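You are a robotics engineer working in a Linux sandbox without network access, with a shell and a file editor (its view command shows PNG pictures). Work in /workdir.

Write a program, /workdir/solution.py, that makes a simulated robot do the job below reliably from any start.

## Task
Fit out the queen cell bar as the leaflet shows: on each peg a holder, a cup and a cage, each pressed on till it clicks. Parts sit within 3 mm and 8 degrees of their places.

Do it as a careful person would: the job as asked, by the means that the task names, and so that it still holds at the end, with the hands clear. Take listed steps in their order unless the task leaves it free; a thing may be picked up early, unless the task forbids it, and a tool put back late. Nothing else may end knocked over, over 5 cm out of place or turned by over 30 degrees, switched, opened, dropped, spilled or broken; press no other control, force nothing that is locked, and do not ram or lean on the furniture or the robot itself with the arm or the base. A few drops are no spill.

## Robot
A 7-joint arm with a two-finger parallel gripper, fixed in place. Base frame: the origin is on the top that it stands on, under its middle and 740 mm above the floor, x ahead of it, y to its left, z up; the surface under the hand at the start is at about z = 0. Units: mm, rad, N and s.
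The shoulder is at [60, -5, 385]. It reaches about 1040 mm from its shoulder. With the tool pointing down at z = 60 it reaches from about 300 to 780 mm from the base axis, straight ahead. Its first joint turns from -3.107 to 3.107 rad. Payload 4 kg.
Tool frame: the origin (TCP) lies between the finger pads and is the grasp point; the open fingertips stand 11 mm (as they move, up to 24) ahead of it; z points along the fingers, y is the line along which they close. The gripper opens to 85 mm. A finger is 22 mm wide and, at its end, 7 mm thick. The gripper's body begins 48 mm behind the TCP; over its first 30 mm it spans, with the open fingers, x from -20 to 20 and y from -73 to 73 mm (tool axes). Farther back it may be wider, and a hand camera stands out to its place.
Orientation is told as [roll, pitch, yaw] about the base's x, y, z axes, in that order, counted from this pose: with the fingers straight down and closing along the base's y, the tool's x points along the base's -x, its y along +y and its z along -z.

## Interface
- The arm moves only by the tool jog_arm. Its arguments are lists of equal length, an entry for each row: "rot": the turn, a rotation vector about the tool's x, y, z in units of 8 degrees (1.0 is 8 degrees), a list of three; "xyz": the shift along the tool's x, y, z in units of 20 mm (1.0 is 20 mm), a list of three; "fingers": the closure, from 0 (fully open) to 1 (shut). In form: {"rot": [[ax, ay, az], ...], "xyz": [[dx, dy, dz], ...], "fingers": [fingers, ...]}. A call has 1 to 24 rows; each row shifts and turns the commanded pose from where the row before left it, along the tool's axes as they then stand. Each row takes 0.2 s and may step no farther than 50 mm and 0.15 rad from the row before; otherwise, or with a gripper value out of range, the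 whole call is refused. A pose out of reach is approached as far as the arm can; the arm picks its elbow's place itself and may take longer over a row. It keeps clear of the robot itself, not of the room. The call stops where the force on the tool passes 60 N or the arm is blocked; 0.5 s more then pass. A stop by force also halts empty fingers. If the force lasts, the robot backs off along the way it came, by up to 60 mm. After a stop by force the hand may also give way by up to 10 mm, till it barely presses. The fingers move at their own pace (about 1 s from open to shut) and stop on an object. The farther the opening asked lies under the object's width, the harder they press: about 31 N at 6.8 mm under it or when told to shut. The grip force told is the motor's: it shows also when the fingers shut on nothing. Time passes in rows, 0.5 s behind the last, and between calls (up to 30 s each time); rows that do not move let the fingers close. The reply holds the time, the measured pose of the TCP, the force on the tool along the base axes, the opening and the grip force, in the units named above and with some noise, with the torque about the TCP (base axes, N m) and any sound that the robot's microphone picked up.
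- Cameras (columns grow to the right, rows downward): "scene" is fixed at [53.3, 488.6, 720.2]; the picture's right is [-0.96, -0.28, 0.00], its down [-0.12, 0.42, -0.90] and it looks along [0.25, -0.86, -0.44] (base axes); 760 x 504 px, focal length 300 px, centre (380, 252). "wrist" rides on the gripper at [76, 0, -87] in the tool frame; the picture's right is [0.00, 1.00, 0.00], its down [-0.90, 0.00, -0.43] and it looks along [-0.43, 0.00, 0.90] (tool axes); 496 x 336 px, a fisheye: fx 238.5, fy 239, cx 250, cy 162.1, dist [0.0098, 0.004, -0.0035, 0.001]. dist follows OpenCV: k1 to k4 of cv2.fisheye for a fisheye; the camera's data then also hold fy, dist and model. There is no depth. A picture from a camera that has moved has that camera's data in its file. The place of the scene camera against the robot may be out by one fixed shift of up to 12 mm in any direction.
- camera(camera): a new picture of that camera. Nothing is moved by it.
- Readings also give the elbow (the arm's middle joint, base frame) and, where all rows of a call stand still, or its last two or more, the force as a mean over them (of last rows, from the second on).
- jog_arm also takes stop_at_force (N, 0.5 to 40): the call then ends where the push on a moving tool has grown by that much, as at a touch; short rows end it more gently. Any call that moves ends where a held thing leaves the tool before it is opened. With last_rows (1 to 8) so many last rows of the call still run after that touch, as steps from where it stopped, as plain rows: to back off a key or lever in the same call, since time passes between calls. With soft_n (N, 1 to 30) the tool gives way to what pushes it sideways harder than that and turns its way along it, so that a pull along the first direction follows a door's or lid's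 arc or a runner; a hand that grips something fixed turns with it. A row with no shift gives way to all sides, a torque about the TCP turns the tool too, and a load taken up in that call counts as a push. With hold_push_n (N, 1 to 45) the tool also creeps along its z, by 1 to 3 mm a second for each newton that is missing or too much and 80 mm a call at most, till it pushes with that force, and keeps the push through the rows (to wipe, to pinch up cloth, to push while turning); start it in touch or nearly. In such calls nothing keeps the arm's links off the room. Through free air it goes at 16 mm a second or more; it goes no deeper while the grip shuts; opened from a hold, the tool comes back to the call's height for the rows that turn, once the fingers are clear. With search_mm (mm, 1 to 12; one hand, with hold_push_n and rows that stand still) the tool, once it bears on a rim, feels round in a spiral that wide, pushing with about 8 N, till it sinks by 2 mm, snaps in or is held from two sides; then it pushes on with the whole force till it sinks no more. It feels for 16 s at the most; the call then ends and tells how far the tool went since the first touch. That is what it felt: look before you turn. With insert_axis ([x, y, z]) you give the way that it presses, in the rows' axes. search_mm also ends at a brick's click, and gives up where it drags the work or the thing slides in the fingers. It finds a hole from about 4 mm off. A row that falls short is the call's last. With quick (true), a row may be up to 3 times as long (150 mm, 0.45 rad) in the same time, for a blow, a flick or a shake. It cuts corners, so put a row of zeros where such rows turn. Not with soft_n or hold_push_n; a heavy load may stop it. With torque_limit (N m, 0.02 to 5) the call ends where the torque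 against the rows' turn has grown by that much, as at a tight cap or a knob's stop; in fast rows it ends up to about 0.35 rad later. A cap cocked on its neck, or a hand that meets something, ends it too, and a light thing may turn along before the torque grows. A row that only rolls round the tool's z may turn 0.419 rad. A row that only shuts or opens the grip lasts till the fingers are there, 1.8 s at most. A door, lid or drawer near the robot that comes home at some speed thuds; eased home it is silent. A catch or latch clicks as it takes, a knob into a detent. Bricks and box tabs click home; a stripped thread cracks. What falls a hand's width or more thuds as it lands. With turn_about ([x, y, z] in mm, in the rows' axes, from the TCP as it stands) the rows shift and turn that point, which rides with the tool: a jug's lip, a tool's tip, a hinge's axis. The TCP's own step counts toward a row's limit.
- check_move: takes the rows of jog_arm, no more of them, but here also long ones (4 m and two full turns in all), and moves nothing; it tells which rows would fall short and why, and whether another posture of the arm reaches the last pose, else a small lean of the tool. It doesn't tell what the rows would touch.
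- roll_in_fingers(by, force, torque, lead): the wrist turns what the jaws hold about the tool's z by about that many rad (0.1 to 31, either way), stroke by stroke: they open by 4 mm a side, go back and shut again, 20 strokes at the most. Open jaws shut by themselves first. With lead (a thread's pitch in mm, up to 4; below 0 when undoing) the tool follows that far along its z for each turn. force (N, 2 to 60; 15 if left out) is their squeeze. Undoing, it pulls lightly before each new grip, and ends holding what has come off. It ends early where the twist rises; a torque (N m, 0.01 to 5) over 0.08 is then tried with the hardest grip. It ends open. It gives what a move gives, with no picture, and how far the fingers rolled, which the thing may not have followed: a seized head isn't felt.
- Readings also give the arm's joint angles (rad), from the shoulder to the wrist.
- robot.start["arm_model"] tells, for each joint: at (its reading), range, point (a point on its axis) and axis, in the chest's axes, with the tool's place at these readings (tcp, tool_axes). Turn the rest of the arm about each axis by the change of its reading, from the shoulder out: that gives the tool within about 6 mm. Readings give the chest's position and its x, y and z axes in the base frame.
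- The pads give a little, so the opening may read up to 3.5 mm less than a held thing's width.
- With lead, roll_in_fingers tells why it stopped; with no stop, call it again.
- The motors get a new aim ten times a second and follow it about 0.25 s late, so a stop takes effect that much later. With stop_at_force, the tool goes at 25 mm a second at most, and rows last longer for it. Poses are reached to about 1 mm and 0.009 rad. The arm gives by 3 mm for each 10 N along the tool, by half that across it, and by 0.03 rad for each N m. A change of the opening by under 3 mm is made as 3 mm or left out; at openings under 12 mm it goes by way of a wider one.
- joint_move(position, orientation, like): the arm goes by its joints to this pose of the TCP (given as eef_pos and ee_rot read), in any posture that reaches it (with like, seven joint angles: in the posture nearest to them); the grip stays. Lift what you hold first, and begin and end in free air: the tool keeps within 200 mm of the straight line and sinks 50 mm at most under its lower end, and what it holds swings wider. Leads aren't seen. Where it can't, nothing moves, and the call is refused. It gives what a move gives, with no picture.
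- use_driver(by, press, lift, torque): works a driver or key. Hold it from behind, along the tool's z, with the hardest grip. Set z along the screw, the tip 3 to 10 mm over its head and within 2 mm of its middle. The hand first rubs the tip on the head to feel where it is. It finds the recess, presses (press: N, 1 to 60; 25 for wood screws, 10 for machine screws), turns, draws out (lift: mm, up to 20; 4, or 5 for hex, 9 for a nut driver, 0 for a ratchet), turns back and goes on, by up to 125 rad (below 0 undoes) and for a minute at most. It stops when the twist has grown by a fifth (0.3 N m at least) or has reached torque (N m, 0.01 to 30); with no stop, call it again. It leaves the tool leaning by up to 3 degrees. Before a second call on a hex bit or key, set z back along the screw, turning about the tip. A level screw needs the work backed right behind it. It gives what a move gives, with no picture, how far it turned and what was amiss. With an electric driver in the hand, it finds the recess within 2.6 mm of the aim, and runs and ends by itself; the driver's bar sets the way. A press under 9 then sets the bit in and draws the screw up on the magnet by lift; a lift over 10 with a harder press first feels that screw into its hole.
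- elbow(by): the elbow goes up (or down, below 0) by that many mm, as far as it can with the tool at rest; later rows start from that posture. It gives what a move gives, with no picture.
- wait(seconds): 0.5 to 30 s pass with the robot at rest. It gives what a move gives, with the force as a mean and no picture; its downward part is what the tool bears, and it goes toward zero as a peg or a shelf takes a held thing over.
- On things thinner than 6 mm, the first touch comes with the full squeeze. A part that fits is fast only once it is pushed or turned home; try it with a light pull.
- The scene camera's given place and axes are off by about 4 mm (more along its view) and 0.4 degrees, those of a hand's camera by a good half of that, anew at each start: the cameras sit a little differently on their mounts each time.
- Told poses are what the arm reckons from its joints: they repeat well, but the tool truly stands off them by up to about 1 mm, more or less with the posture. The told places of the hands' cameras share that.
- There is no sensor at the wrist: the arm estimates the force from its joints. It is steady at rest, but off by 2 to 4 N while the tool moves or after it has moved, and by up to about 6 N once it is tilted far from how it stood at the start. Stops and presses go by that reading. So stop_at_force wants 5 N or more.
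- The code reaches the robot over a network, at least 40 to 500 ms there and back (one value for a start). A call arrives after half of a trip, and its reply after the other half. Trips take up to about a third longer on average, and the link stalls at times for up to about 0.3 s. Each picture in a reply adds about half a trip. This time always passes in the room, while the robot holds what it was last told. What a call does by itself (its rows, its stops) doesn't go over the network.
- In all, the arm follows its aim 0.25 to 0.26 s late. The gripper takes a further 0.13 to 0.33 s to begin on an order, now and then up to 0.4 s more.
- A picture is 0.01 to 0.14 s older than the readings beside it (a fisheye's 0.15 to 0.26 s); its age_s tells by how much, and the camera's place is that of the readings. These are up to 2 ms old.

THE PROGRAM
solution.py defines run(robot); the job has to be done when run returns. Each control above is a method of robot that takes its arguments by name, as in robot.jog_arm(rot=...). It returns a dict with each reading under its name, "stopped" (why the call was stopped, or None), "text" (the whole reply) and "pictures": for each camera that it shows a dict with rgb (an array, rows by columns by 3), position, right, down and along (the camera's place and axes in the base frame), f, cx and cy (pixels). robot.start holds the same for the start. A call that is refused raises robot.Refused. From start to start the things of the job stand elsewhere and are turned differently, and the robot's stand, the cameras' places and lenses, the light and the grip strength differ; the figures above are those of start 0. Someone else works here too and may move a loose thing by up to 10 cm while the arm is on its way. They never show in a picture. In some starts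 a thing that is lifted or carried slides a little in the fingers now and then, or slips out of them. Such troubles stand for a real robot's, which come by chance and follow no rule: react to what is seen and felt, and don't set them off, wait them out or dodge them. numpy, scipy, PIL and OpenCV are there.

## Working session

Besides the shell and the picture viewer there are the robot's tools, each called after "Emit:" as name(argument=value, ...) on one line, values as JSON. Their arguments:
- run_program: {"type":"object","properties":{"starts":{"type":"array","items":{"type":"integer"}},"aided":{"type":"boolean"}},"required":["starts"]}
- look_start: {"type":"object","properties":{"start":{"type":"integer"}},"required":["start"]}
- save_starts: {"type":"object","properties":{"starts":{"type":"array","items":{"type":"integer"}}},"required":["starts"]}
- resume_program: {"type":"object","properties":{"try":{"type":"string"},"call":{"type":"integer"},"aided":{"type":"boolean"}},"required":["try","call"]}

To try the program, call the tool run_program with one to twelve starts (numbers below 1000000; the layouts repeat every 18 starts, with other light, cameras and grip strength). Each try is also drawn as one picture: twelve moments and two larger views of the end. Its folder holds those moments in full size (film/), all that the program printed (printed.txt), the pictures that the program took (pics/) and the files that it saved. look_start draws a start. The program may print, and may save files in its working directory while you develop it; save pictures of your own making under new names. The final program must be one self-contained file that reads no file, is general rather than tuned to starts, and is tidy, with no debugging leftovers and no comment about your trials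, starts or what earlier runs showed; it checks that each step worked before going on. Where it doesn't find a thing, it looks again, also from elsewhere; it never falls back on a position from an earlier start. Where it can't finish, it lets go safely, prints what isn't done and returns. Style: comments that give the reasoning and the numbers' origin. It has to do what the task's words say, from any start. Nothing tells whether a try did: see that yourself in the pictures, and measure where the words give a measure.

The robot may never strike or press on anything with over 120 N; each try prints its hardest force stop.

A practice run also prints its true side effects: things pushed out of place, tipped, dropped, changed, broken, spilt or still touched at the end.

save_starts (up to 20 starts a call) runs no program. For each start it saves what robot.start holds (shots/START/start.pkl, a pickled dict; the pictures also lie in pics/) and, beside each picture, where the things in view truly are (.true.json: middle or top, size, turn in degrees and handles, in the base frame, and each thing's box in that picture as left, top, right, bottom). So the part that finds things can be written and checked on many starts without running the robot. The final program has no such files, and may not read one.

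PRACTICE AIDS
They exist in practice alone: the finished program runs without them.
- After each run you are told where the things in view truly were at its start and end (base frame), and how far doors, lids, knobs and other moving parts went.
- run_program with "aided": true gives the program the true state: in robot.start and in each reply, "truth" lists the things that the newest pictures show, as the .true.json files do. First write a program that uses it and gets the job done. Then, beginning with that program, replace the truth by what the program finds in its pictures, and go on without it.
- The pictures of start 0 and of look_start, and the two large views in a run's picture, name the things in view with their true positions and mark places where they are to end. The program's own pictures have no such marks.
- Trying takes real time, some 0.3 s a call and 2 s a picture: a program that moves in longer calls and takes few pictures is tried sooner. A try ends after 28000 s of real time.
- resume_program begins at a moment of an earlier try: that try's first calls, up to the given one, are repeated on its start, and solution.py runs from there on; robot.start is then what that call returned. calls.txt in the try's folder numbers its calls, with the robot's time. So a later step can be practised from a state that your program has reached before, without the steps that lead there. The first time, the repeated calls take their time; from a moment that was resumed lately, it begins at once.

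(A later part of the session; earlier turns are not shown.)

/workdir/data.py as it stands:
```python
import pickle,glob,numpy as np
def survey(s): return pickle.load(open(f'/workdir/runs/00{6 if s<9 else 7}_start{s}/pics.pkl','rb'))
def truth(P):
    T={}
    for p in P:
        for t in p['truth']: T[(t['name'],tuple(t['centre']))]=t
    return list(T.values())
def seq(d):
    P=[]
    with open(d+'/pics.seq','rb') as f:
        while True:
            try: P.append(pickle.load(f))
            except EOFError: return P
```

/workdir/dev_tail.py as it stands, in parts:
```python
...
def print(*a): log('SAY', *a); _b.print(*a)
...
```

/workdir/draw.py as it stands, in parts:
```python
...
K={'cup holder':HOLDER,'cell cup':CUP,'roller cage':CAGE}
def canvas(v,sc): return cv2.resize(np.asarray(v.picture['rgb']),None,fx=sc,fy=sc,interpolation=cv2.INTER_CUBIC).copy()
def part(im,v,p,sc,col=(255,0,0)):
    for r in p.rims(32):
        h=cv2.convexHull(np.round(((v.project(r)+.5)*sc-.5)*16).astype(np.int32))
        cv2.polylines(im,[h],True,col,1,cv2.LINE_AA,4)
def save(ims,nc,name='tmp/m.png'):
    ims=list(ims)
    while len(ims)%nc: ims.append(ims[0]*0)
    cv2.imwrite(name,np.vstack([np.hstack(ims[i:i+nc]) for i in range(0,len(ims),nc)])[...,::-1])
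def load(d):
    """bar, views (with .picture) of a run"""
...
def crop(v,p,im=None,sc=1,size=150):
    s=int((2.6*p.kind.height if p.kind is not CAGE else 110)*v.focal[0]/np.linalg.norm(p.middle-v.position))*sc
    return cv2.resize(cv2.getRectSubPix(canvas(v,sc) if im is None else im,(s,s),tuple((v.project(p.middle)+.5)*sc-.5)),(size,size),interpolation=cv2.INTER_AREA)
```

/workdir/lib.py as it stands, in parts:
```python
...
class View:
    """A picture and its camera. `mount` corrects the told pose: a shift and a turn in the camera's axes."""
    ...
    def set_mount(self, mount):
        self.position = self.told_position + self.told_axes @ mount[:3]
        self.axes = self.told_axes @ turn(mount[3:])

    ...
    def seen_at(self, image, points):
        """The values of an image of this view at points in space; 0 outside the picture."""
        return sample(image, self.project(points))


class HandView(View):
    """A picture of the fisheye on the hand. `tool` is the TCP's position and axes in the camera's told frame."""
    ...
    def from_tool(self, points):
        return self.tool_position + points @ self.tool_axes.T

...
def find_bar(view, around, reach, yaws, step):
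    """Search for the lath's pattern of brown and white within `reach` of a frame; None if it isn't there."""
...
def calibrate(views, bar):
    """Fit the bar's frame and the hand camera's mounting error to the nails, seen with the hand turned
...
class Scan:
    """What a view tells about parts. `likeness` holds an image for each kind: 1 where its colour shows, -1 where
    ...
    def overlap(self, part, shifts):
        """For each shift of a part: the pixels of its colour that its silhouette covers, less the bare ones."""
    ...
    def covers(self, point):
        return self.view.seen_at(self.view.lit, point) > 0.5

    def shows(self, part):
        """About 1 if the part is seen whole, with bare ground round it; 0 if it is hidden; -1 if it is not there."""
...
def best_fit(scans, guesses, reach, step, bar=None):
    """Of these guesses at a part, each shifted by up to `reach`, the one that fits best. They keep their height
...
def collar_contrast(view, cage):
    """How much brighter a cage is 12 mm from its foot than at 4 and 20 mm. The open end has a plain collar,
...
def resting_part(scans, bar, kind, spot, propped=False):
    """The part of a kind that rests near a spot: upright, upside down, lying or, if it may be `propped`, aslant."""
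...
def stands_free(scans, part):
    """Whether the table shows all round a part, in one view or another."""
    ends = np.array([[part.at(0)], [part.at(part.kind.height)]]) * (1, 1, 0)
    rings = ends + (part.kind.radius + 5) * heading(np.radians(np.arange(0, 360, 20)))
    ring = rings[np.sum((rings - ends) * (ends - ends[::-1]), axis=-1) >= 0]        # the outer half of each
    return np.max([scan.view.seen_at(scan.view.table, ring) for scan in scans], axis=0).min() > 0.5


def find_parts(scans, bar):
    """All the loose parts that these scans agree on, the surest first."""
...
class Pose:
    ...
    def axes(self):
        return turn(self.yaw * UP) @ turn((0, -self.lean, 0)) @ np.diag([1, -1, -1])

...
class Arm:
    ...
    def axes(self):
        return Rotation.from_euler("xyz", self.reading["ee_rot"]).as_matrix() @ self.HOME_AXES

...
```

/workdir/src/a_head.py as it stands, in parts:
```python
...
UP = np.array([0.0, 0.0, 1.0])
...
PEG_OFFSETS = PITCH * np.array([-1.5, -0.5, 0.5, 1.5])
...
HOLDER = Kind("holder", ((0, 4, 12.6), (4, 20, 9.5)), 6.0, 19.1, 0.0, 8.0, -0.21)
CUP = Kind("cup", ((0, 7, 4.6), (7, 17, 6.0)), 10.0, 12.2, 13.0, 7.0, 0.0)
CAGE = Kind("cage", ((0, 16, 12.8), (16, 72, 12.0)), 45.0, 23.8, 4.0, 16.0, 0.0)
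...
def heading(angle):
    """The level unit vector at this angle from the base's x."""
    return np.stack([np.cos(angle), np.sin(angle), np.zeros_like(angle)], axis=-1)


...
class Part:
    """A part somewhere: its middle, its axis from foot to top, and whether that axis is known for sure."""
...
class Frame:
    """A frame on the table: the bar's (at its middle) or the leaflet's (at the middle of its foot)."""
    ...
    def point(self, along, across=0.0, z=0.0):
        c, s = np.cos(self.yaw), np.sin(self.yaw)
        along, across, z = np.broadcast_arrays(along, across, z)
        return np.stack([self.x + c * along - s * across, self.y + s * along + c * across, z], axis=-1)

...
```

View /workdir/runs/023_start18/film.png

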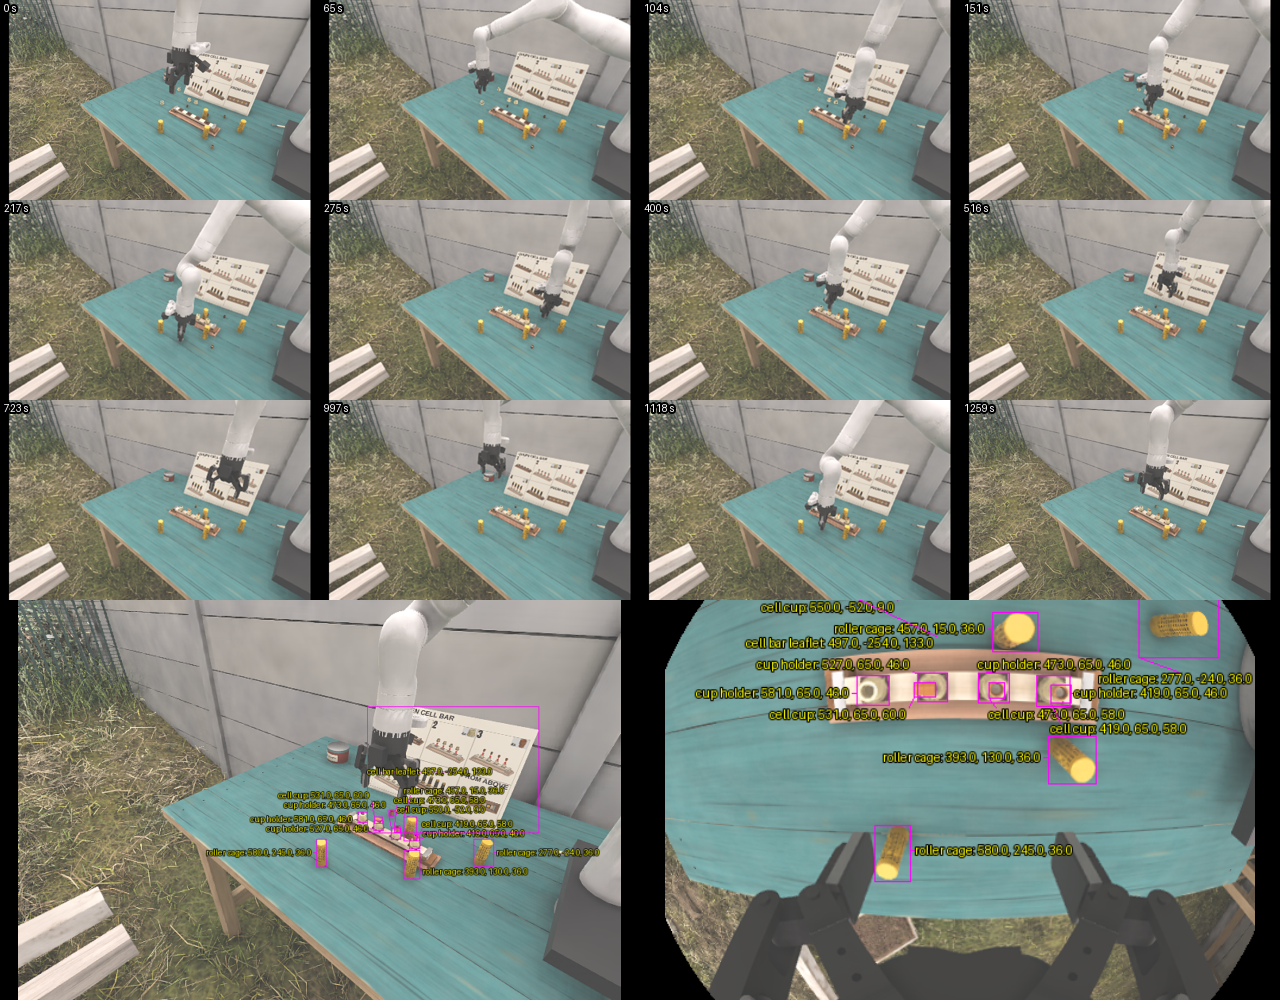

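```bash
cd /workdir
ls runs/023_start18 runs/023_start18/pics | head -30; ls runs/023_start18/pics | wc -l; sed -n 150,290p runs/023_start18/calls.txt | cut -c1-150
```

```text
runs/023_start18:
calls.txt
film
film.png
pics
printed.txt
solution.py

runs/023_start18/pics:
000_scene.json
000_scene.png
000_wrist.json
000_wrist.png
002_scene.json
002_scene.png
007_wrist.json
007_wrist.png
009_wrist.json
009_wrist.png
012_wrist.json
012_wrist.png
014_wrist.json
014_wrist.png
016_wrist.json
016_wrist.png
019_wrist.json
019_wrist.png
021_wrist.json
021_wrist.png
023_wrist.json
406
150 275.2 s camera
151 277.1 s jog_arm
152 277.1 s camera
153 279.7 s jog_arm
154 283.3 s jog_arm
155 283.4 s camera
156 285.8 s jog_arm
157 285.8 s camera
158 289.6 s jog_arm
159 289.7 s camera
160 292.5 s jog_arm
161 292.6 s camera
162 297.1 s jog_arm
163 297.2 s camera
164 301.8 s jog_arm
165 301.8 s camera
166 304.7 s jog_arm
167 304.7 s camera
168 318.5 s jog_arm
169 320.2 s jog_arm
170 320.3 s camera
171 324.5 s jog_arm
172 324.8 s camera
173 329.0 s jog_arm
174 329.1 s camera
175 333.2 s jog_arm
176 333.2 s camera
177 334.1 s jog_arm
178 337.7 s jog_arm
179 338.6 s jog_arm
180 339.6 s jog_arm
181 339.6 s camera
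182 341.4 s jog_arm
183 341.5 s camera
184 344.9 s jog_arm
185 346.1 s jog_arm
186 346.2 s camera
187 351.1 s jog_arm
188 352.3 s jog_arm
189 353.4 s jog_arm
190 354.6 s jog_arm
191 355.7 s jog_arm
192 356.9 s jog_arm
193 358.9 s jog_arm
194 359.8 s jog_arm
195 362.9 s jog_arm
196 363.0 s camera
197 363.8 s jog_arm
198 367.4 s jog_arm
199 368.3 s jog_arm
200 368.4 s camera
201 370.2 s jog_arm
202 370.2 s camera
203 373.9 s jog_arm
204 375.0 s jog_arm
205 375.1 s camera
206 379.1 s jog_arm
207 380.2 s jog_arm
208 381.4 s jog_arm
209 382.6 s jog_arm
210 383.7 s jog_arm
211 384.9 s jog_arm
212 386.0 s jog_arm
213 387.2 s jog_arm
214 388.9 s jog_arm
215 390.5 s jog_arm
216 391.2 s jog_arm
217 392.8 s jog_arm
218 394.7 s jog_arm
219 399.6 s jog_arm
220 400.7 s jog_arm
221 401.9 s jog_arm
222 403.0 s jog_arm
223 404.2 s jog_arm
224 405.4 s jog_arm
225 406.5 s jog_arm
226 407.6 s jog_arm
227 408.8 s jog_arm
228 410.6 s jog_arm
229 411.5 s jog_arm
230 415.1 s jog_arm
231 415.2 s camera
232 416.0 s jog_arm
233 419.6 s jog_arm
234 419.6 s camera
235 421.4 s jog_arm
236 421.5 s camera
237 425.7 s jog_arm
238 426.8 s jog_arm
239 427.8 s jog_arm
240 427.9 s camera
241 429.8 s jog_arm
242 433.6 s jog_arm
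243 433.7 s camera
244 437.5 s jog_arm
245 440.9 s jog_arm
246 442.4 s jog_arm
247 443.4 s jog_arm
248 447.0 s jog_arm
249 447.0 s camera
250 449.4 s jog_arm
251 449.5 s camera
252 453.3 s jog_arm
253 453.4 s camera
254 456.2 s jog_arm
255 456.2 s camera
256 460.8 s jog_arm
257 460.8 s camera
258 465.4 s jog_arm
259 465.4 s camera
260 468.3 s jog_arm
261 468.3 s camera
262 476.9 s jog_arm
263 477.0 s camera
264 480.0 s jog_arm
265 480.1 s camera
266 483.9 s jog_arm
267 483.9 s camera
268 487.2 s jog_arm
269 487.2 s camera
270 492.6 s jog_arm
271 492.8 s camera
272 496.0 s jog_arm
273 496.1 s camera
274 498.1 s jog_arm
275 498.1 s camera
276 500.3 s jog_arm
277 500.4 s camera
278 515.6 s jog_arm
279 515.6 s camera
280 519.9 s jog_arm
281 519.9 s camera
282 524.1 s jog_arm
283 524.2 s camera
284 528.3 s jog_arm
285 530.6 s jog_arm
286 531.6 s jog_arm
287 532.6 s jog_arm
288 536.9 s jog_arm
289 538.1 s jog_arm
290 539.2 s jog_arm
```

```bash
cd /workdir; sed -n 130,156p runs/023_start18/calls.txt | tr '\n' ';'; cat > mp.py <<'E'
import sys,cv2,numpy as np
d=sys.argv[1]; ims=[]
for n in sys.argv[2:]:
    im=cv2.imread(f'runs/{d}/pics/{int(n):03d}_wrist.png'); cv2.putText(im,n,(5,20),0,.7,(0,255,255),2); ims.append(im)
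while len(ims)%3: ims.append(ims[0]*0)
cv2.imwrite('tmp/m.png',np.vstack([np.hstack(ims[i:i+3]) for i in range(0,len(ims),3)]))
E
ls runs/023_start18/pics | grep png | sed 's/_wrist.png//' | tr '\n' ' ' | cut -c1-600; python mp.py 023_start18 150 152 155 172 186 205 240 249 269
```

```text
130 247.1 s jog_arm;131 248.0 s jog_arm;132 248.1 s camera;133 249.9 s jog_arm;134 249.9 s camera;135 253.6 s jog_arm;136 254.8 s jog_arm;137 254.8 s camera;138 259.5 s jog_arm;139 260.7 s jog_arm;140 261.8 s jog_arm;141 263.0 s jog_arm;142 264.1 s jog_arm;143 265.3 s jog_arm;144 267.5 s jog_arm;145 268.4 s jog_arm;146 270.7 s jog_arm;147 270.8 s camera;148 271.6 s jog_arm;149 275.2 s jog_arm;150 275.2 s camera;151 277.1 s jog_arm;152 277.1 s camera;153 279.7 s jog_arm;154 283.3 s jog_arm;155 283.4 s camera;156 285.8 s jog_arm;000_scene.png 000 002_scene.png 007 009 012 014 016 019 021 023 026 028 030 033 036 039 043 056 060 062 066 080 084 086 092 107 112 114 118 126 132 134 137 151 155 157 160 171 175 177 180 182 184 187 189 191 193 197 199 201 203 209 211 214 225 229 231 235 262 265 268 272 275 282 284 286 288 290 292 294 297 299 301 303 305 307 309 311 314 316 318 334 337 339 345 348 355 357 359 361 363 365 367 370 372 374 376 378 380 382 384 387 389 391 407 412 414 418 421 427 429 432 434 436 438 440 442 444 446 448 451 453 455 457 459 461 463 477 481 483 486 489 496 498 500 502 504 506 508 510 512 514 516 519 [ WARN:0@0.023] global loadsave.cpp:275 findDecoder imread_('runs/023_start18/pics/150_wrist.png'): can't open/read file: check file path/integrity
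[ WARN:0@0.023] global loadsave.cpp:275 findDecoder imread_('runs/023_start18/pics/152_wrist.png'): can't open/read file: check file path/integrity
[ WARN:0@0.036] global loadsave.cpp:275 findDecoder imread_('runs/023_start18/pics/172_wrist.png'): can't open/read file: check file path/integrity
[ WARN:0@0.036] global loadsave.cpp:275 findDecoder imread_('runs/023_start18/pics/186_wrist.png'): can't open/read file: check file path/integrity
[ WARN:0@0.036] global loadsave.cpp:275 findDecoder imread_('runs/023_start18/pics/205_wrist.png'): can't open/read file: check file path/integrity
[ WARN:0@0.036] global loadsave.cpp:275 findDecoder imread_('runs/023_start18/pics/240_wrist.png'): can't open/read file: check file path/integrity
[ WARN:0@0.036] global loadsave.cpp:275 findDecoder imread_('runs/023_start18/pics/249_wrist.png'): can't open/read file: check file path/integrity
[ WARN:0@0.036] global loadsave.cpp:275 findDecoder imread_('runs/023_start18/pics/269_wrist.png'): can't open/read file: check file path/integrity
Traceback (most recent call last):
  File "/workdir/mp.py", line 6, in <module>
    cv2.imwrite('tmp/m.png',np.vstack([np.hstack(ims[i:i+3]) for i in range(0,len(ims),3)]))
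                                       ~~~~~~~~~^^^^^^^^^^^^
ValueError: all the input arrays must have same number of dimensions, but the array at index 0 has 1 dimension(s) and the array at index 2 has 3 dimension(s)
```

View /workdir/tmp/m.png

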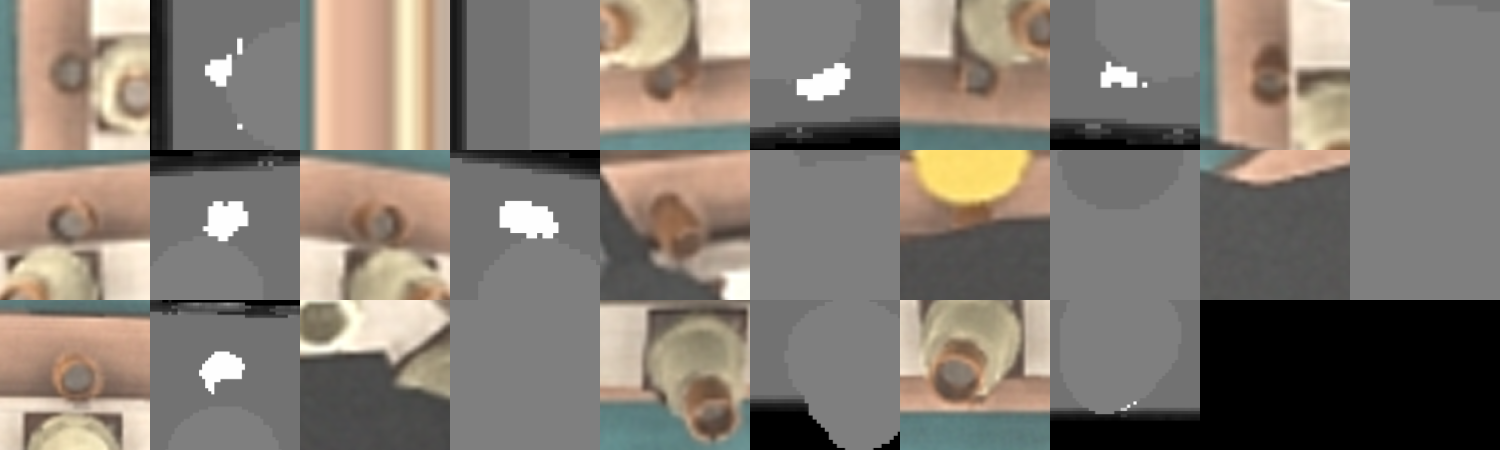

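```bash
cd /workdir; cat > mp.py <<'E'
import sys,cv2,numpy as np,glob
d=sys.argv[1]; ims=[]
C=[l.split()[0] for l in open(f'runs/{d}/calls.txt') if 'camera' in l][1:]; F=sorted(glob.glob(f'runs/{d}/pics/*wrist.png'))[1:]; print(len(C),len(F))
for n in sys.argv[2:]:
    im=cv2.imread(F[C.index(n)]); cv2.putText(im,n,(5,20),0,.7,(0,255,255),2); ims.append(im)
while len(ims)%3: ims.append(ims[0]*0)
cv2.imwrite('tmp/m.png',np.vstack([np.hstack(ims[i:i+3]) for i in range(0,len(ims),3)]))
E
grep camera runs/023_start18/calls.txt | cut -d' ' -f1 | head -70 | tr '\n' ' '; python mp.py 023_start18 150 152 155 172 186 205 240 249 269
```

```text
2 6 8 10 12 14 16 18 20 22 24 26 28 31 33 36 47 50 52 55 67 70 72 77 90 94 96 99 106 111 113 116 128 132 134 137 147 150 152 155 157 159 161 163 165 167 170 172 174 176 181 183 186 196 200 202 205 231 234 236 240 243 249 251 253 255 257 259 261 263 200 200
```

View /workdir/tmp/m.png

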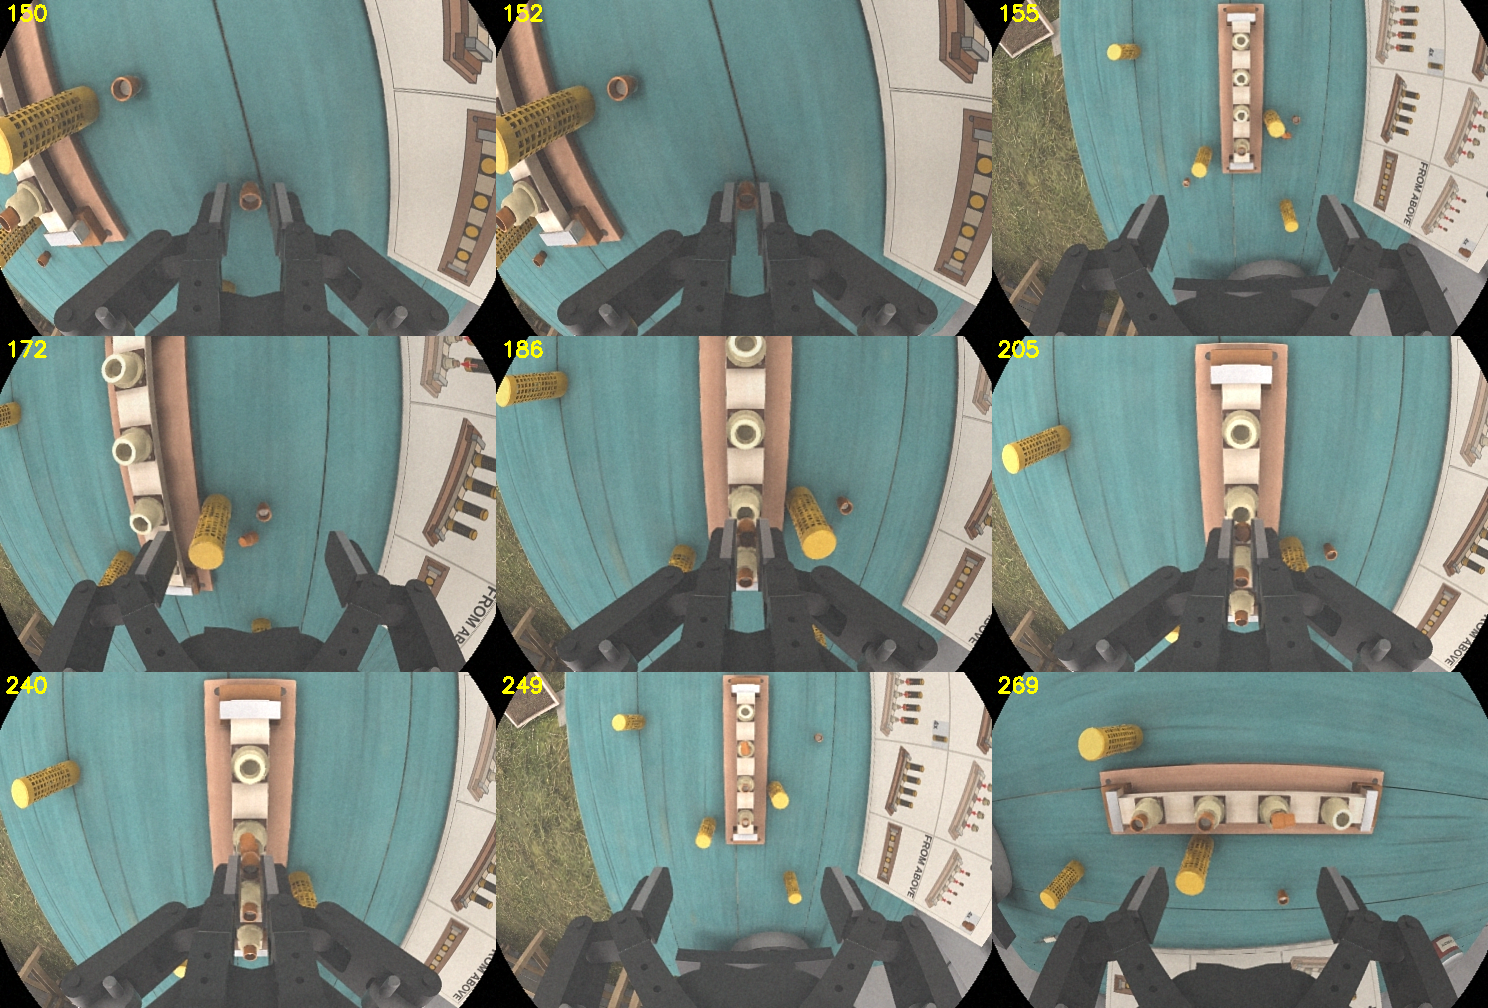

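```bash
cd /workdir; cat >> draw.py <<'E'
def load_plain(d):
    """unaided run: bar, views by call number (opening taken as 85)"""
    import glob,json
    d='runs/'+d; C=[int(l.split()[0]) for l in open(d+'/calls.txt') if 'camera' in l][1:]; F=sorted(glob.glob(d+'/pics/*wrist.png'),key=lambda f:int(f.split('/')[-1].split('_')[0]))[1:]
    def pic(f): return dict(json.load(open(f[:-3]+'json')),rgb=cv2.imread(f)[...,::-1].copy())
    s=pickle.load(open('shots/%s/start.pkl'%d.split('start')[1],'rb')); cam=View(s['pictures']['wrist'])
    ax=Rotation.from_euler('xyz',s['ee_rot']).as_matrix()@np.diag([-1.,1,-1]); tool=((s['eef_pos']-cam.position)@cam.axes,cam.axes.T@ax)
    V=[]
    for c,f in zip(C,F):
        p=pic(f); v=HandView(p,np.zeros(6),tool,85); v.picture=p; v.call=c; V.append(v)
    bar=find_bar(View(pic(d+'/pics/002_scene.png')),Frame(450,130,0),450,np.radians(np.arange(-90,90,4)),3.)
    bar=find_bar(V[0],bar,50,np.radians(np.arange(-8,8.1,1)),1.)
    bar,m=calibrate([v for v in V[:11] if v.position[2]<250],bar)
    for v in V: v.set_mount(m)
    return bar,V
E
```

```text
(no output)
```

Emit:
save_starts(starts=[18,19,20,21,22,23])

```text
shots/18: start.pkl, pics/000_scene.true.json, pics/000_wrist.true.json
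shots/19: start.pkl, pics/000_scene.true.json, pics/000_wrist.true.json
shots/20: start.pkl, pics/000_scene.true.json, pics/000_wrist.true.json
shots/21: start.pkl, pics/000_scene.true.json, pics/000_wrist.true.json
shots/22: start.pkl, pics/000_scene.true.json, pics/000_wrist.true.json
shots/23: start.pkl, pics/000_scene.true.json, pics/000_wrist.true.json
```

```bash
cd /workdir; cat > tmp/v.py <<'E'
import sys; sys.path.insert(0,'.')
from draw import *
bar,V=load_plain('023_start18')
seat=lambda k,i: Part(k,bar.point(PEG_OFFSETS[i],0,36+k.seat_z+k.height/2),UP)
F=[seat(HOLDER,i) for i in range(4)]+[seat(CUP,0)]
W=[v for v in V if 154<v.call<168]; S=[Scan(v,bar,F) for v in W]; P=find_parts(S,bar)
for p in P: print(p.kind.name,p.middle,p.axis,sum(s.shows(p) for s in S))
q=[p for p in P if p.kind is CUP and p.middle[0]<450 and p.middle[1]<50][0]
W=[v for v in V if 169<v.call<175]; S=[Scan(v,bar,F+[p for p in P if p is not q]) for v in W]
r=resting_part(S,bar,CUP,q.middle); print(r.middle,r.axis,stands_free(S,r),[s.shows(r) for s in S])
ims=[]
for v,s in zip(W,S):
    im=canvas(v,8); part(im,v,r,8); ims.append(crop(v,r,im,8,300)); l=cv2.resize(np.uint8(s.likeness[CUP]*127+127),None,fx=8,fy=8,interpolation=0); ims.append(crop(v,r,np.dstack([l]*3),8,300))
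for c in (176,183,186,196,200,202,205,236,240):
    v=[v for v in V if v.call==c][0]; p=Part(CUP,v.from_tool(np.array([0,0,26.])),UP)
    if c in (176,196): p.middle[2]=8
    print(c,v.tool_position); ims.append(crop(v,p,None,8,300))
save(ims,5)
E
python tmp/v.py
```

```text
cage [278.28 -24.21  36.  ] [0. 0. 1.] 5.220936831978553
cage [393.1  129.54  36.  ] [0. 0. 1.] 5.206868772865655
cage [457.5   15.37  36.  ] [0. 0. 1.] 5.021936552665168
cup [456.18 -27.4    8.5 ] [0. 0. 1.] 4.298293622531285
cup [336.64 168.71   8.5 ] [0. 0. 1.] 3.8180813012435793
cage [580.32 244.19  36.  ] [0. 0. 1.] 2.52651198751308
cup [427.96 -12.74   5.89] [-0.57 -0.82  0.  ] 2.3249292957593375
[426.96 -12.74   8.5 ] [0. 0. 1.] True [np.float64(0.7856870020735567), np.float64(0.37258755671194305), np.float64(0.3925656846197414)]
176 [337.11 166.52 106.69]
183 [337.97 167.21  33.9 ]
186 [474.35  63.59 102.46]
196 [428.33 -12.73 108.63]
200 [428.73 -11.7   34.1 ]
202 [428.61 -12.03  34.44]
205 [528.97  63.18 102.84]
236 [456.56 -26.64  35.86]
240 [528.16  63.73 104.35]
```

View /workdir/tmp/m.png

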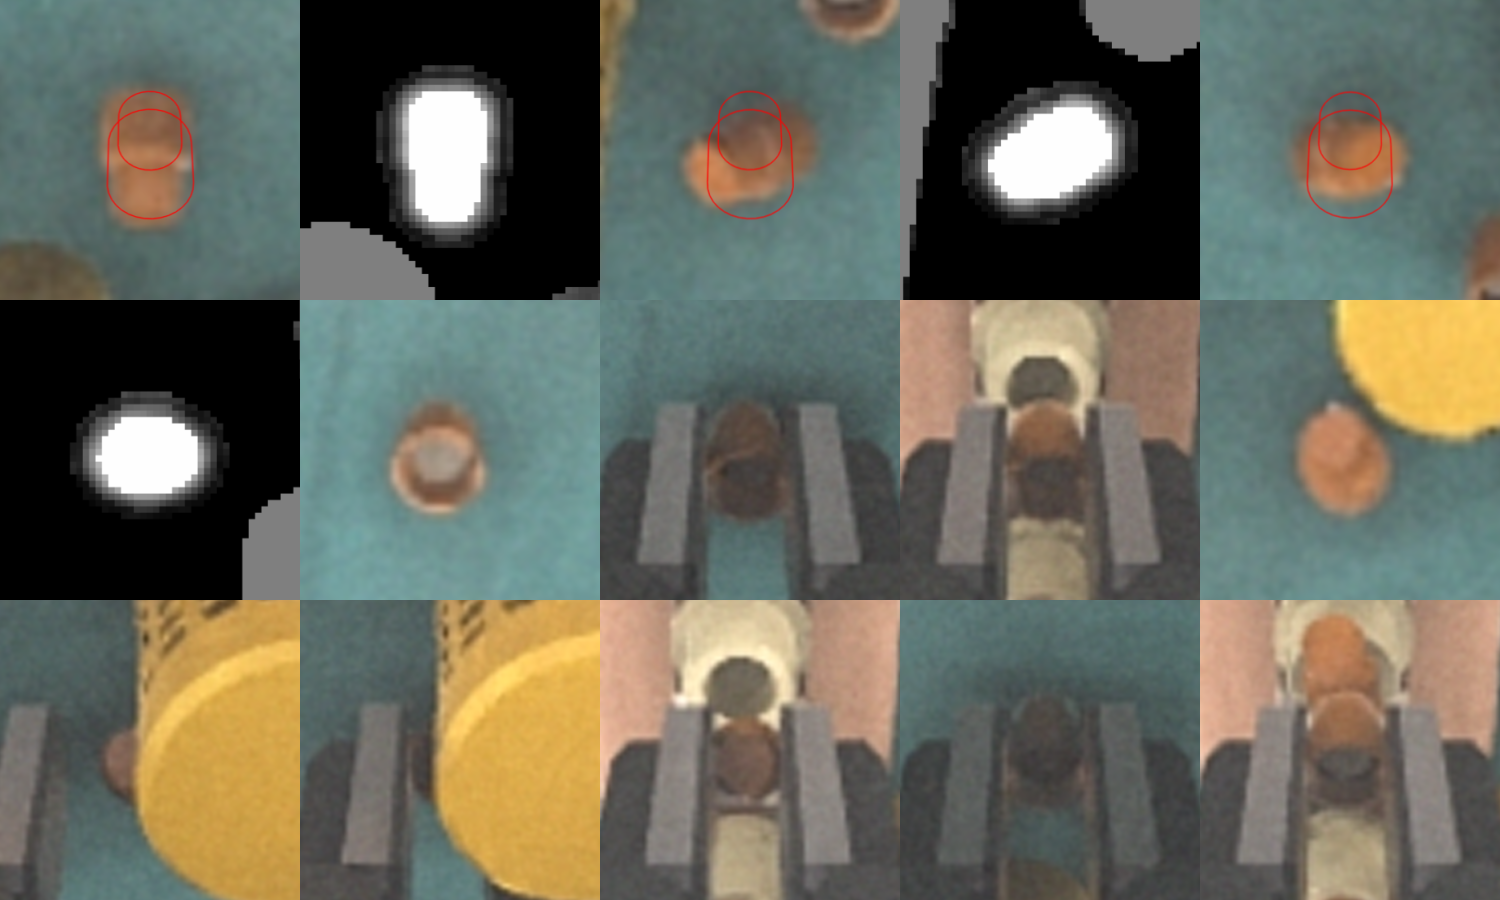

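```bash
cd /workdir; cat > tmp/v.py <<'E'
import sys; sys.path.insert(0,'.')
from draw import *
bar,V=load_plain('023_start18')
W=[v for v in V if 169<v.call<175]; S=[Scan(v,bar,[]) for v in W]; R=[]
c=np.array([427,-12.7,8])
for el in range(-90,91,15):
    f=best_fit(S,[Part(CUP,c,np.cos(np.radians(el))*heading(np.radians(a))+np.sin(np.radians(el))*UP) for a in range(0,360,10)],5,.5,bar)
    R.append((sum(s.overlap(f,np.zeros((1,3)))[0] for s in S),f)); print(el,R[-1][0],f.middle,f.axis,np.array([s.shows(f) for s in S]))
r=max(R,key=lambda r:r[0])[1]
ims=[]
for v in V:
    if 154<v.call<197 and v.seen_at(v.lit,r.middle)>.5:
        im=canvas(v,8); part(im,v,r,8); ims.append(crop(v,r,im,8,300))
save(ims,5)
E
python tmp/v.py
```

```text
-90 430.22763 [427.  -13.2   8.5] [ 0.  0. -1.] [0.79 0.39 0.32]
-75 501.64014 [427.   -12.7    9.74] [-0.09 -0.24 -0.97] [0.9  0.63 0.5 ]
-60 554.1475 [427.5  -12.7   10.36] [-0.17 -0.47 -0.87] [0.9  0.86 0.75]
-45 563.107 [427.5  -12.7   10.25] [-0.24 -0.66 -0.71] [0.92 0.79 0.76]
-30 522.3136 [427.5  -12.7    9.45] [-0.3  -0.81 -0.5 ] [0.92 0.62 0.54]
-15 475.69064 [427.5  -12.2    7.87] [-0.33 -0.91 -0.26] [0.86 0.47 0.34]
0 409.3847 [427.5 -12.2   6. ] [-0.34 -0.94  0.  ] [0.67 0.36 0.25]
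15 433.8182 [426.5  -14.2    6.55] [0.33 0.91 0.26] [0.56 0.44 0.35]
30 499.95642 [426.5  -14.2    8.23] [0.3  0.81 0.5 ] [0.67 0.65 0.55]
45 534.129 [427.   -13.7    9.26] [0.24 0.66 0.71] [0.73 0.77 0.68]
60 525.71277 [427.   -13.2    9.66] [0.17 0.47 0.87] [0.76 0.75 0.64]
75 485.45963 [427.   -13.2    9.38] [0.09 0.24 0.97] [0.79 0.55 0.46]
90 442.43835 [427.  -12.7   8.5] [0. 0. 1.] [0.79 0.37 0.39]
```

View /workdir/tmp/m.png

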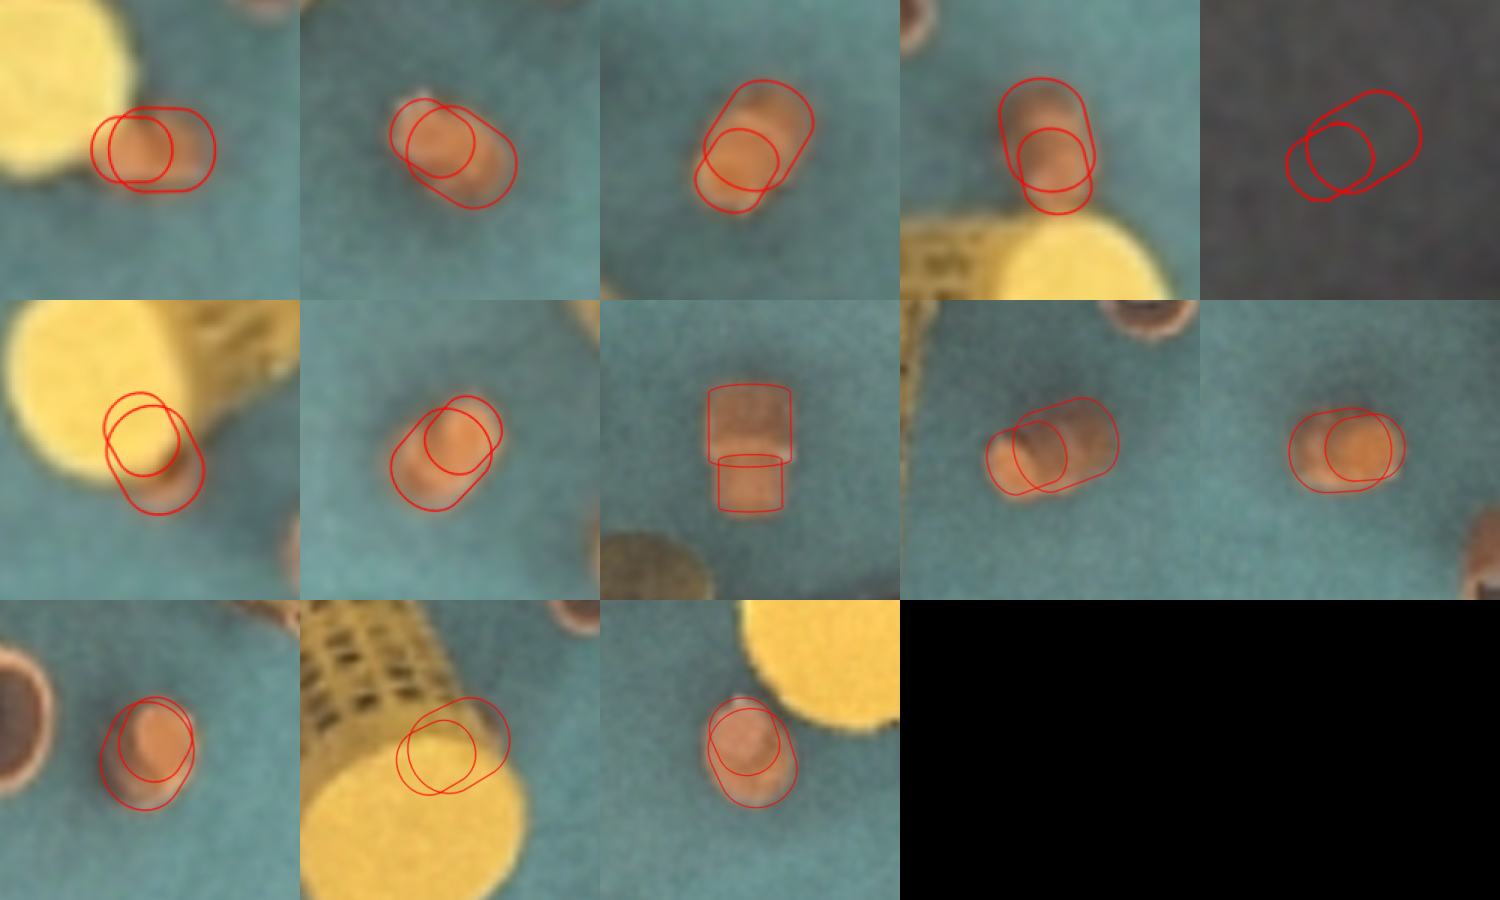

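```bash
cd /workdir
cat t_ex.py; cat > t_ex2.py <<'E'
from draw import *
import glob,sys,itertools,time
for d in sorted(sum([glob.glob('runs/'+a) for a in sys.argv[1:]],[])):
    bar,V=load(d); E=[v for v in V if 'examine' in v.who]
    if '013' in d: E=V[11:]
    for i in range(0,len(E)-2,3):
        W=E[i:i+3]; c=np.mean([v.from_tool(np.array([-50,0,90.])) for v in W],0)
        T={tuple(t['centre']):t for v in W for t in v.truth if t['name'] in K}
        if not T: continue
        t=min(T.values(),key=lambda t:np.linalg.norm((t['centre']-c)[:2]))
        if np.linalg.norm((t['centre']-c)[:2])>25: continue
        known=[Part(K[u['name']],np.array(u['centre']),UP) for u in T.values() if np.linalg.norm(np.subtract(u['centre'],t['centre']))>6 and u['tilt']<8]
        S=[Scan(v,bar,known) for v in W]; k=K[t['name']]
        a=resting_part(S,bar,k,np.array(t['centre'])); t0=time.time(); b=resting_part(S,bar,k,a.middle,True)
        sc=lambda p:sum(s.overlap(p,np.zeros((1,3)))[0] for s in S); sh=lambda p:sum(s.shows(p) for s in S); tl=lambda p:np.degrees(np.arccos(p.axis[2]))
        if abs(tl(a)-t['tilt'])>6 or abs(tl(b)-t['tilt'])>6 or sc(b)/sc(a)>1.02:
            print(d[5:],W[0].call,k.name,t['centre'],'tilt',t['tilt'],'a %.0f b %.0f ratio %.3f shows %.2f %.2f'%(tl(a),tl(b),sc(b)/sc(a),sh(a),sh(b)),stands_free(S,a),flush=True)
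E
python t_ex2.py '022*' '014*' '015*' > tmp/o1 2>&1 & python t_ex2.py '020*' '013*' > tmp/o2 2>&1; wait; cat tmp/o1 tmp/o2 | cut -c1-200
```

```text
from t_det import *
def fitted(bar,V):
    return [Part(K[t['name']],np.array(t['centre']),UP) for t in truths(V) if t['centre'][2] in (46,58,76)]
def groups(V):
    G=[]
    for v in V:
        if v.who.endswith('experiment>look') or 'examine' in v.who:
            c=v.tool_position-50*v.tool_axes[:,0]
            if G and len(G[-1][1])<3 and np.linalg.norm((G[-1][0]-c)[:2])<12: G[-1][1].append(v)
            else: G.append((c,[v]))
    return G
if __name__=='__main__':
  for d in sorted(sum((glob.glob('runs/'+a) for a in sys.argv[1:]),[])):
    bar,V=load(d); out=[]
    for c,W in groups(V):
        T=truths(W); t=min(T,key=lambda t:np.linalg.norm((c-t['centre'])[:2]))
        if np.linalg.norm((c-t['centre'])[:2])>25: continue
        S=[Scan(v,bar,fitted(bar,W)) for v in W]; a=(S,bar,K[t['name']],np.array(t['centre'])+(3,-3,0)); q=resting_part(*a,False); fr=stands_free(S,q); q=q if fr else resting_part(*a,True); tilt=round(np.degrees(np.arccos(q.axis[2])))
        e=np.linalg.norm(q.middle-t['centre']); sh=sum(s.shows(q) for s in S)
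        out.append(f"{q.kind.name[:2]}{t['tilt']}{'' if fr else 'P'}"+(f"(@{W[0].call} {t['centre']} ->{tilt} {(q.middle-t['centre']).round(1)} sh{sh:.1f} n{len(W)})" if e>2.5 or abs(tilt-t['tilt'])>12 or sh<.6 else ''))
    print(d[5:],' '.join(out))
013_start0 83 cage [457.0, 15.0, 36.0] tilt 0 a 180 b 180 ratio 1.000 shows 0.58 0.58 False
013_start0 185 cup [531.0, 112.0, 6.0] tilt 90 a 90 b 45 ratio 1.047 shows 0.74 0.82 False
013_start0 213 cup [531.0, 112.0, 6.0] tilt 90 a 90 b 63 ratio 1.057 shows 1.23 1.36 False
013_start16 214 cage [405.0, 117.0, 17.0] tilt 99 a 90 b 98 ratio 1.034 shows 1.76 1.92 False
013_start16 242 cup [557.0, -85.0, 6.0] tilt 80 a 90 b 82 ratio 1.004 shows 2.17 2.20 False
013_start9 190 holder [502.0, 38.0, 11.0] tilt 102 a 102 b 145 ratio 1.034 shows 0.72 0.92 False
020_start1001 137 holder [568.0, -156.0, 16.0] tilt 42 a 180 b 45 ratio 1.061 shows 1.15 1.64 False
020_start1001 174 holder [568.0, -156.0, 16.0] tilt 42 a 180 b 45 ratio 1.059 shows 1.15 1.69 False
020_start1001 211 holder [568.0, -156.0, 16.0] tilt 42 a 180 b 45 ratio 1.060 shows 1.20 1.63 False
020_start1001 248 holder [568.0, -156.0, 16.0] tilt 42 a 180 b 45 ratio 1.066 shows 1.17 1.77 False
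020_start1001 284 holder [568.0, -156.0, 16.0] tilt 42 a 180 b 42 ratio 1.065 shows 1.32 1.71 False
020_start1001 321 holder [568.0, -156.0, 16.0] tilt 42 a 180 b 45 ratio 1.060 shows 1.17 1.66 False
```

```bash
cd /workdir; cat > tmp/v.py <<'E'
import sys; sys.path.insert(0,'.')
from draw import *
bar,V=load_plain('023_start19')
S=[Scan(v,bar,[]) for v in V[:11]]; P=find_parts(S,bar)
for p in P:
    if p.kind is CAGE: print(p.kind.name,p.middle,p.axis,sum(s.shows(p) for s in S),np.array([[collar_contrast(s.view,replace(p,axis=k*UP)) for s in S] for k in (1,-1)]),np.array([s.shows(p) for s in S]))
print([(v.call,v.tool_position.round().tolist()) for v in V[44:66]])
E
python tmp/v.py
```

```text
cage [622.13  84.58  36.  ] [0. 0. 1.] 7.651340572068154 [[ 0.04  0.    0.04 -0.    0.03  0.1   0.06  0.    0.07  0.01  0.04]
 [-0.08  0.   -0.09 -0.2  -0.08 -0.08 -0.13  0.   -0.12 -0.05 -0.14]] [0.91 0.   0.83 0.54 0.9  0.92 0.88 0.   0.94 0.89 0.84]
cage [408.38 -62.16  36.  ] [0. 0. 1.] 7.2031369996757135 [[ 0.04  0.04  0.05  0.05  0.02  0.02  0.16  0.08  0.17  0.03  0.07]
 [-0.14 -0.05 -0.06 -0.1  -0.17  0.   -0.13 -0.11 -0.2  -0.19 -0.04]] [0.94 0.92 0.93 0.95 0.87 0.   0.34 0.29 0.18 0.9  0.89]
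cage [593.31 -42.09  36.  ] [0. 0. 1.] 6.983892469448911 [[ 0.04  0.    0.08  0.03  0.04 -0.03  0.1   0.    0.02  0.06 -0.03]
 [-0.07  0.   -0.11 -0.16 -0.03 -0.06  0.02  0.    0.05  0.04 -0.11]] [0.9  0.   0.77 0.83 0.92 0.55 0.94 0.   0.42 0.9  0.74]
cage [133.73 -26.35  12.79] [-0.99 -0.12 -0.  ] 3.4636353673134983 [[ 0.05  0.01 -0.02  0.09  0.2   0.   -0.    0.   -0.07  0.19 -0.1 ]
 [-0.08 -0.19  0.1   0.   -0.2   0.    0.    0.01  0.    0.05 -0.09]] [0.56 0.63 0.5  0.   0.84 0.   0.   0.   0.   0.58 0.35]
[(185, [740.0, -158.0, 34.0]), (187, [740.0, -158.0, 34.0]), (190, [583.0, 14.0, 102.0]), (202, [206.0, -224.0, 108.0]), (204, [313.0, -91.0, 99.0]), (206, [317.0, 81.0, 99.0]), (208, [481.0, 14.0, 299.0]), (210, [331.0, 14.0, 239.0]), (212, [371.0, 65.0, 260.0]), (214, [630.0, 64.0, 259.0]), (216, [722.0, 14.0, 260.0]), (218, [631.0, -36.0, 260.0]), (220, [372.0, -35.0, 260.0]), (223, [254.0, -181.0, 101.0]), (225, [322.0, -64.0, 101.0]), (227, [318.0, 73.0, 100.0]), (229, [409.0, -63.0, 107.0]), (233, [409.0, -64.0, 69.0]), (235, [409.0, -64.0, 69.0]), (238, [419.0, 14.0, 138.0]), (249, [623.0, 84.0, 107.0]), (252, [622.0, 84.0, 69.0])]
```

```bash
cd /workdir; cat > tmp/v.py <<'E'
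import sys; sys.path.insert(0,'.')
from draw import *
bar,V=load_plain('023_start19')
a=Part(CAGE,np.array([158,-24,36.]),UP); b=Part(CAGE,np.array([133.73,-26.35,12.79]),np.array([-.99,-.12,0]))
ims=[]
for v in V[:11]+[v for v in V if 200<v.call<207]:
    s=Scan(v,bar,[]); print(v.call,s.covers(a.middle),s.covers(b.middle),*['%.0f %.2f |'%(s.overlap(p,np.zeros((1,3)))[0],s.shows(p)) for p in (a,b) if s.covers(p.middle)])
    if s.shows(a)==0: continue
    im=canvas(v,5); part(im,v,a,5); part(im,v,b,5,(0,0,255)); ims.append(crop(v,a,im,5,240)); l=cv2.resize(np.uint8(s.likeness[CAGE]*127+127),None,fx=5,fy=5,interpolation=0); ims.append(crop(v,a,np.dstack([l]*3),5,240))
save(ims,6)
E
python tmp/v.py
```

```text
6 True True 302 0.52 | 252 0.56 |
8 True True 538 0.63 | 512 0.63 |
10 True True 597 0.67 | 582 0.50 |
12 False False
14 False True 162 0.81 |
16 False False
18 False False
20 True True 0 0.00 | 0 0.00 |
22 False False
24 True True 341 0.63 | 261 0.58 |
26 True True 566 0.71 | 490 0.35 |
202 True True 0 0.00 | -32 -0.02 |
204 True True 569 0.04 | 440 0.04 |
206 True True 337 0.00 | 311 0.00 |
```

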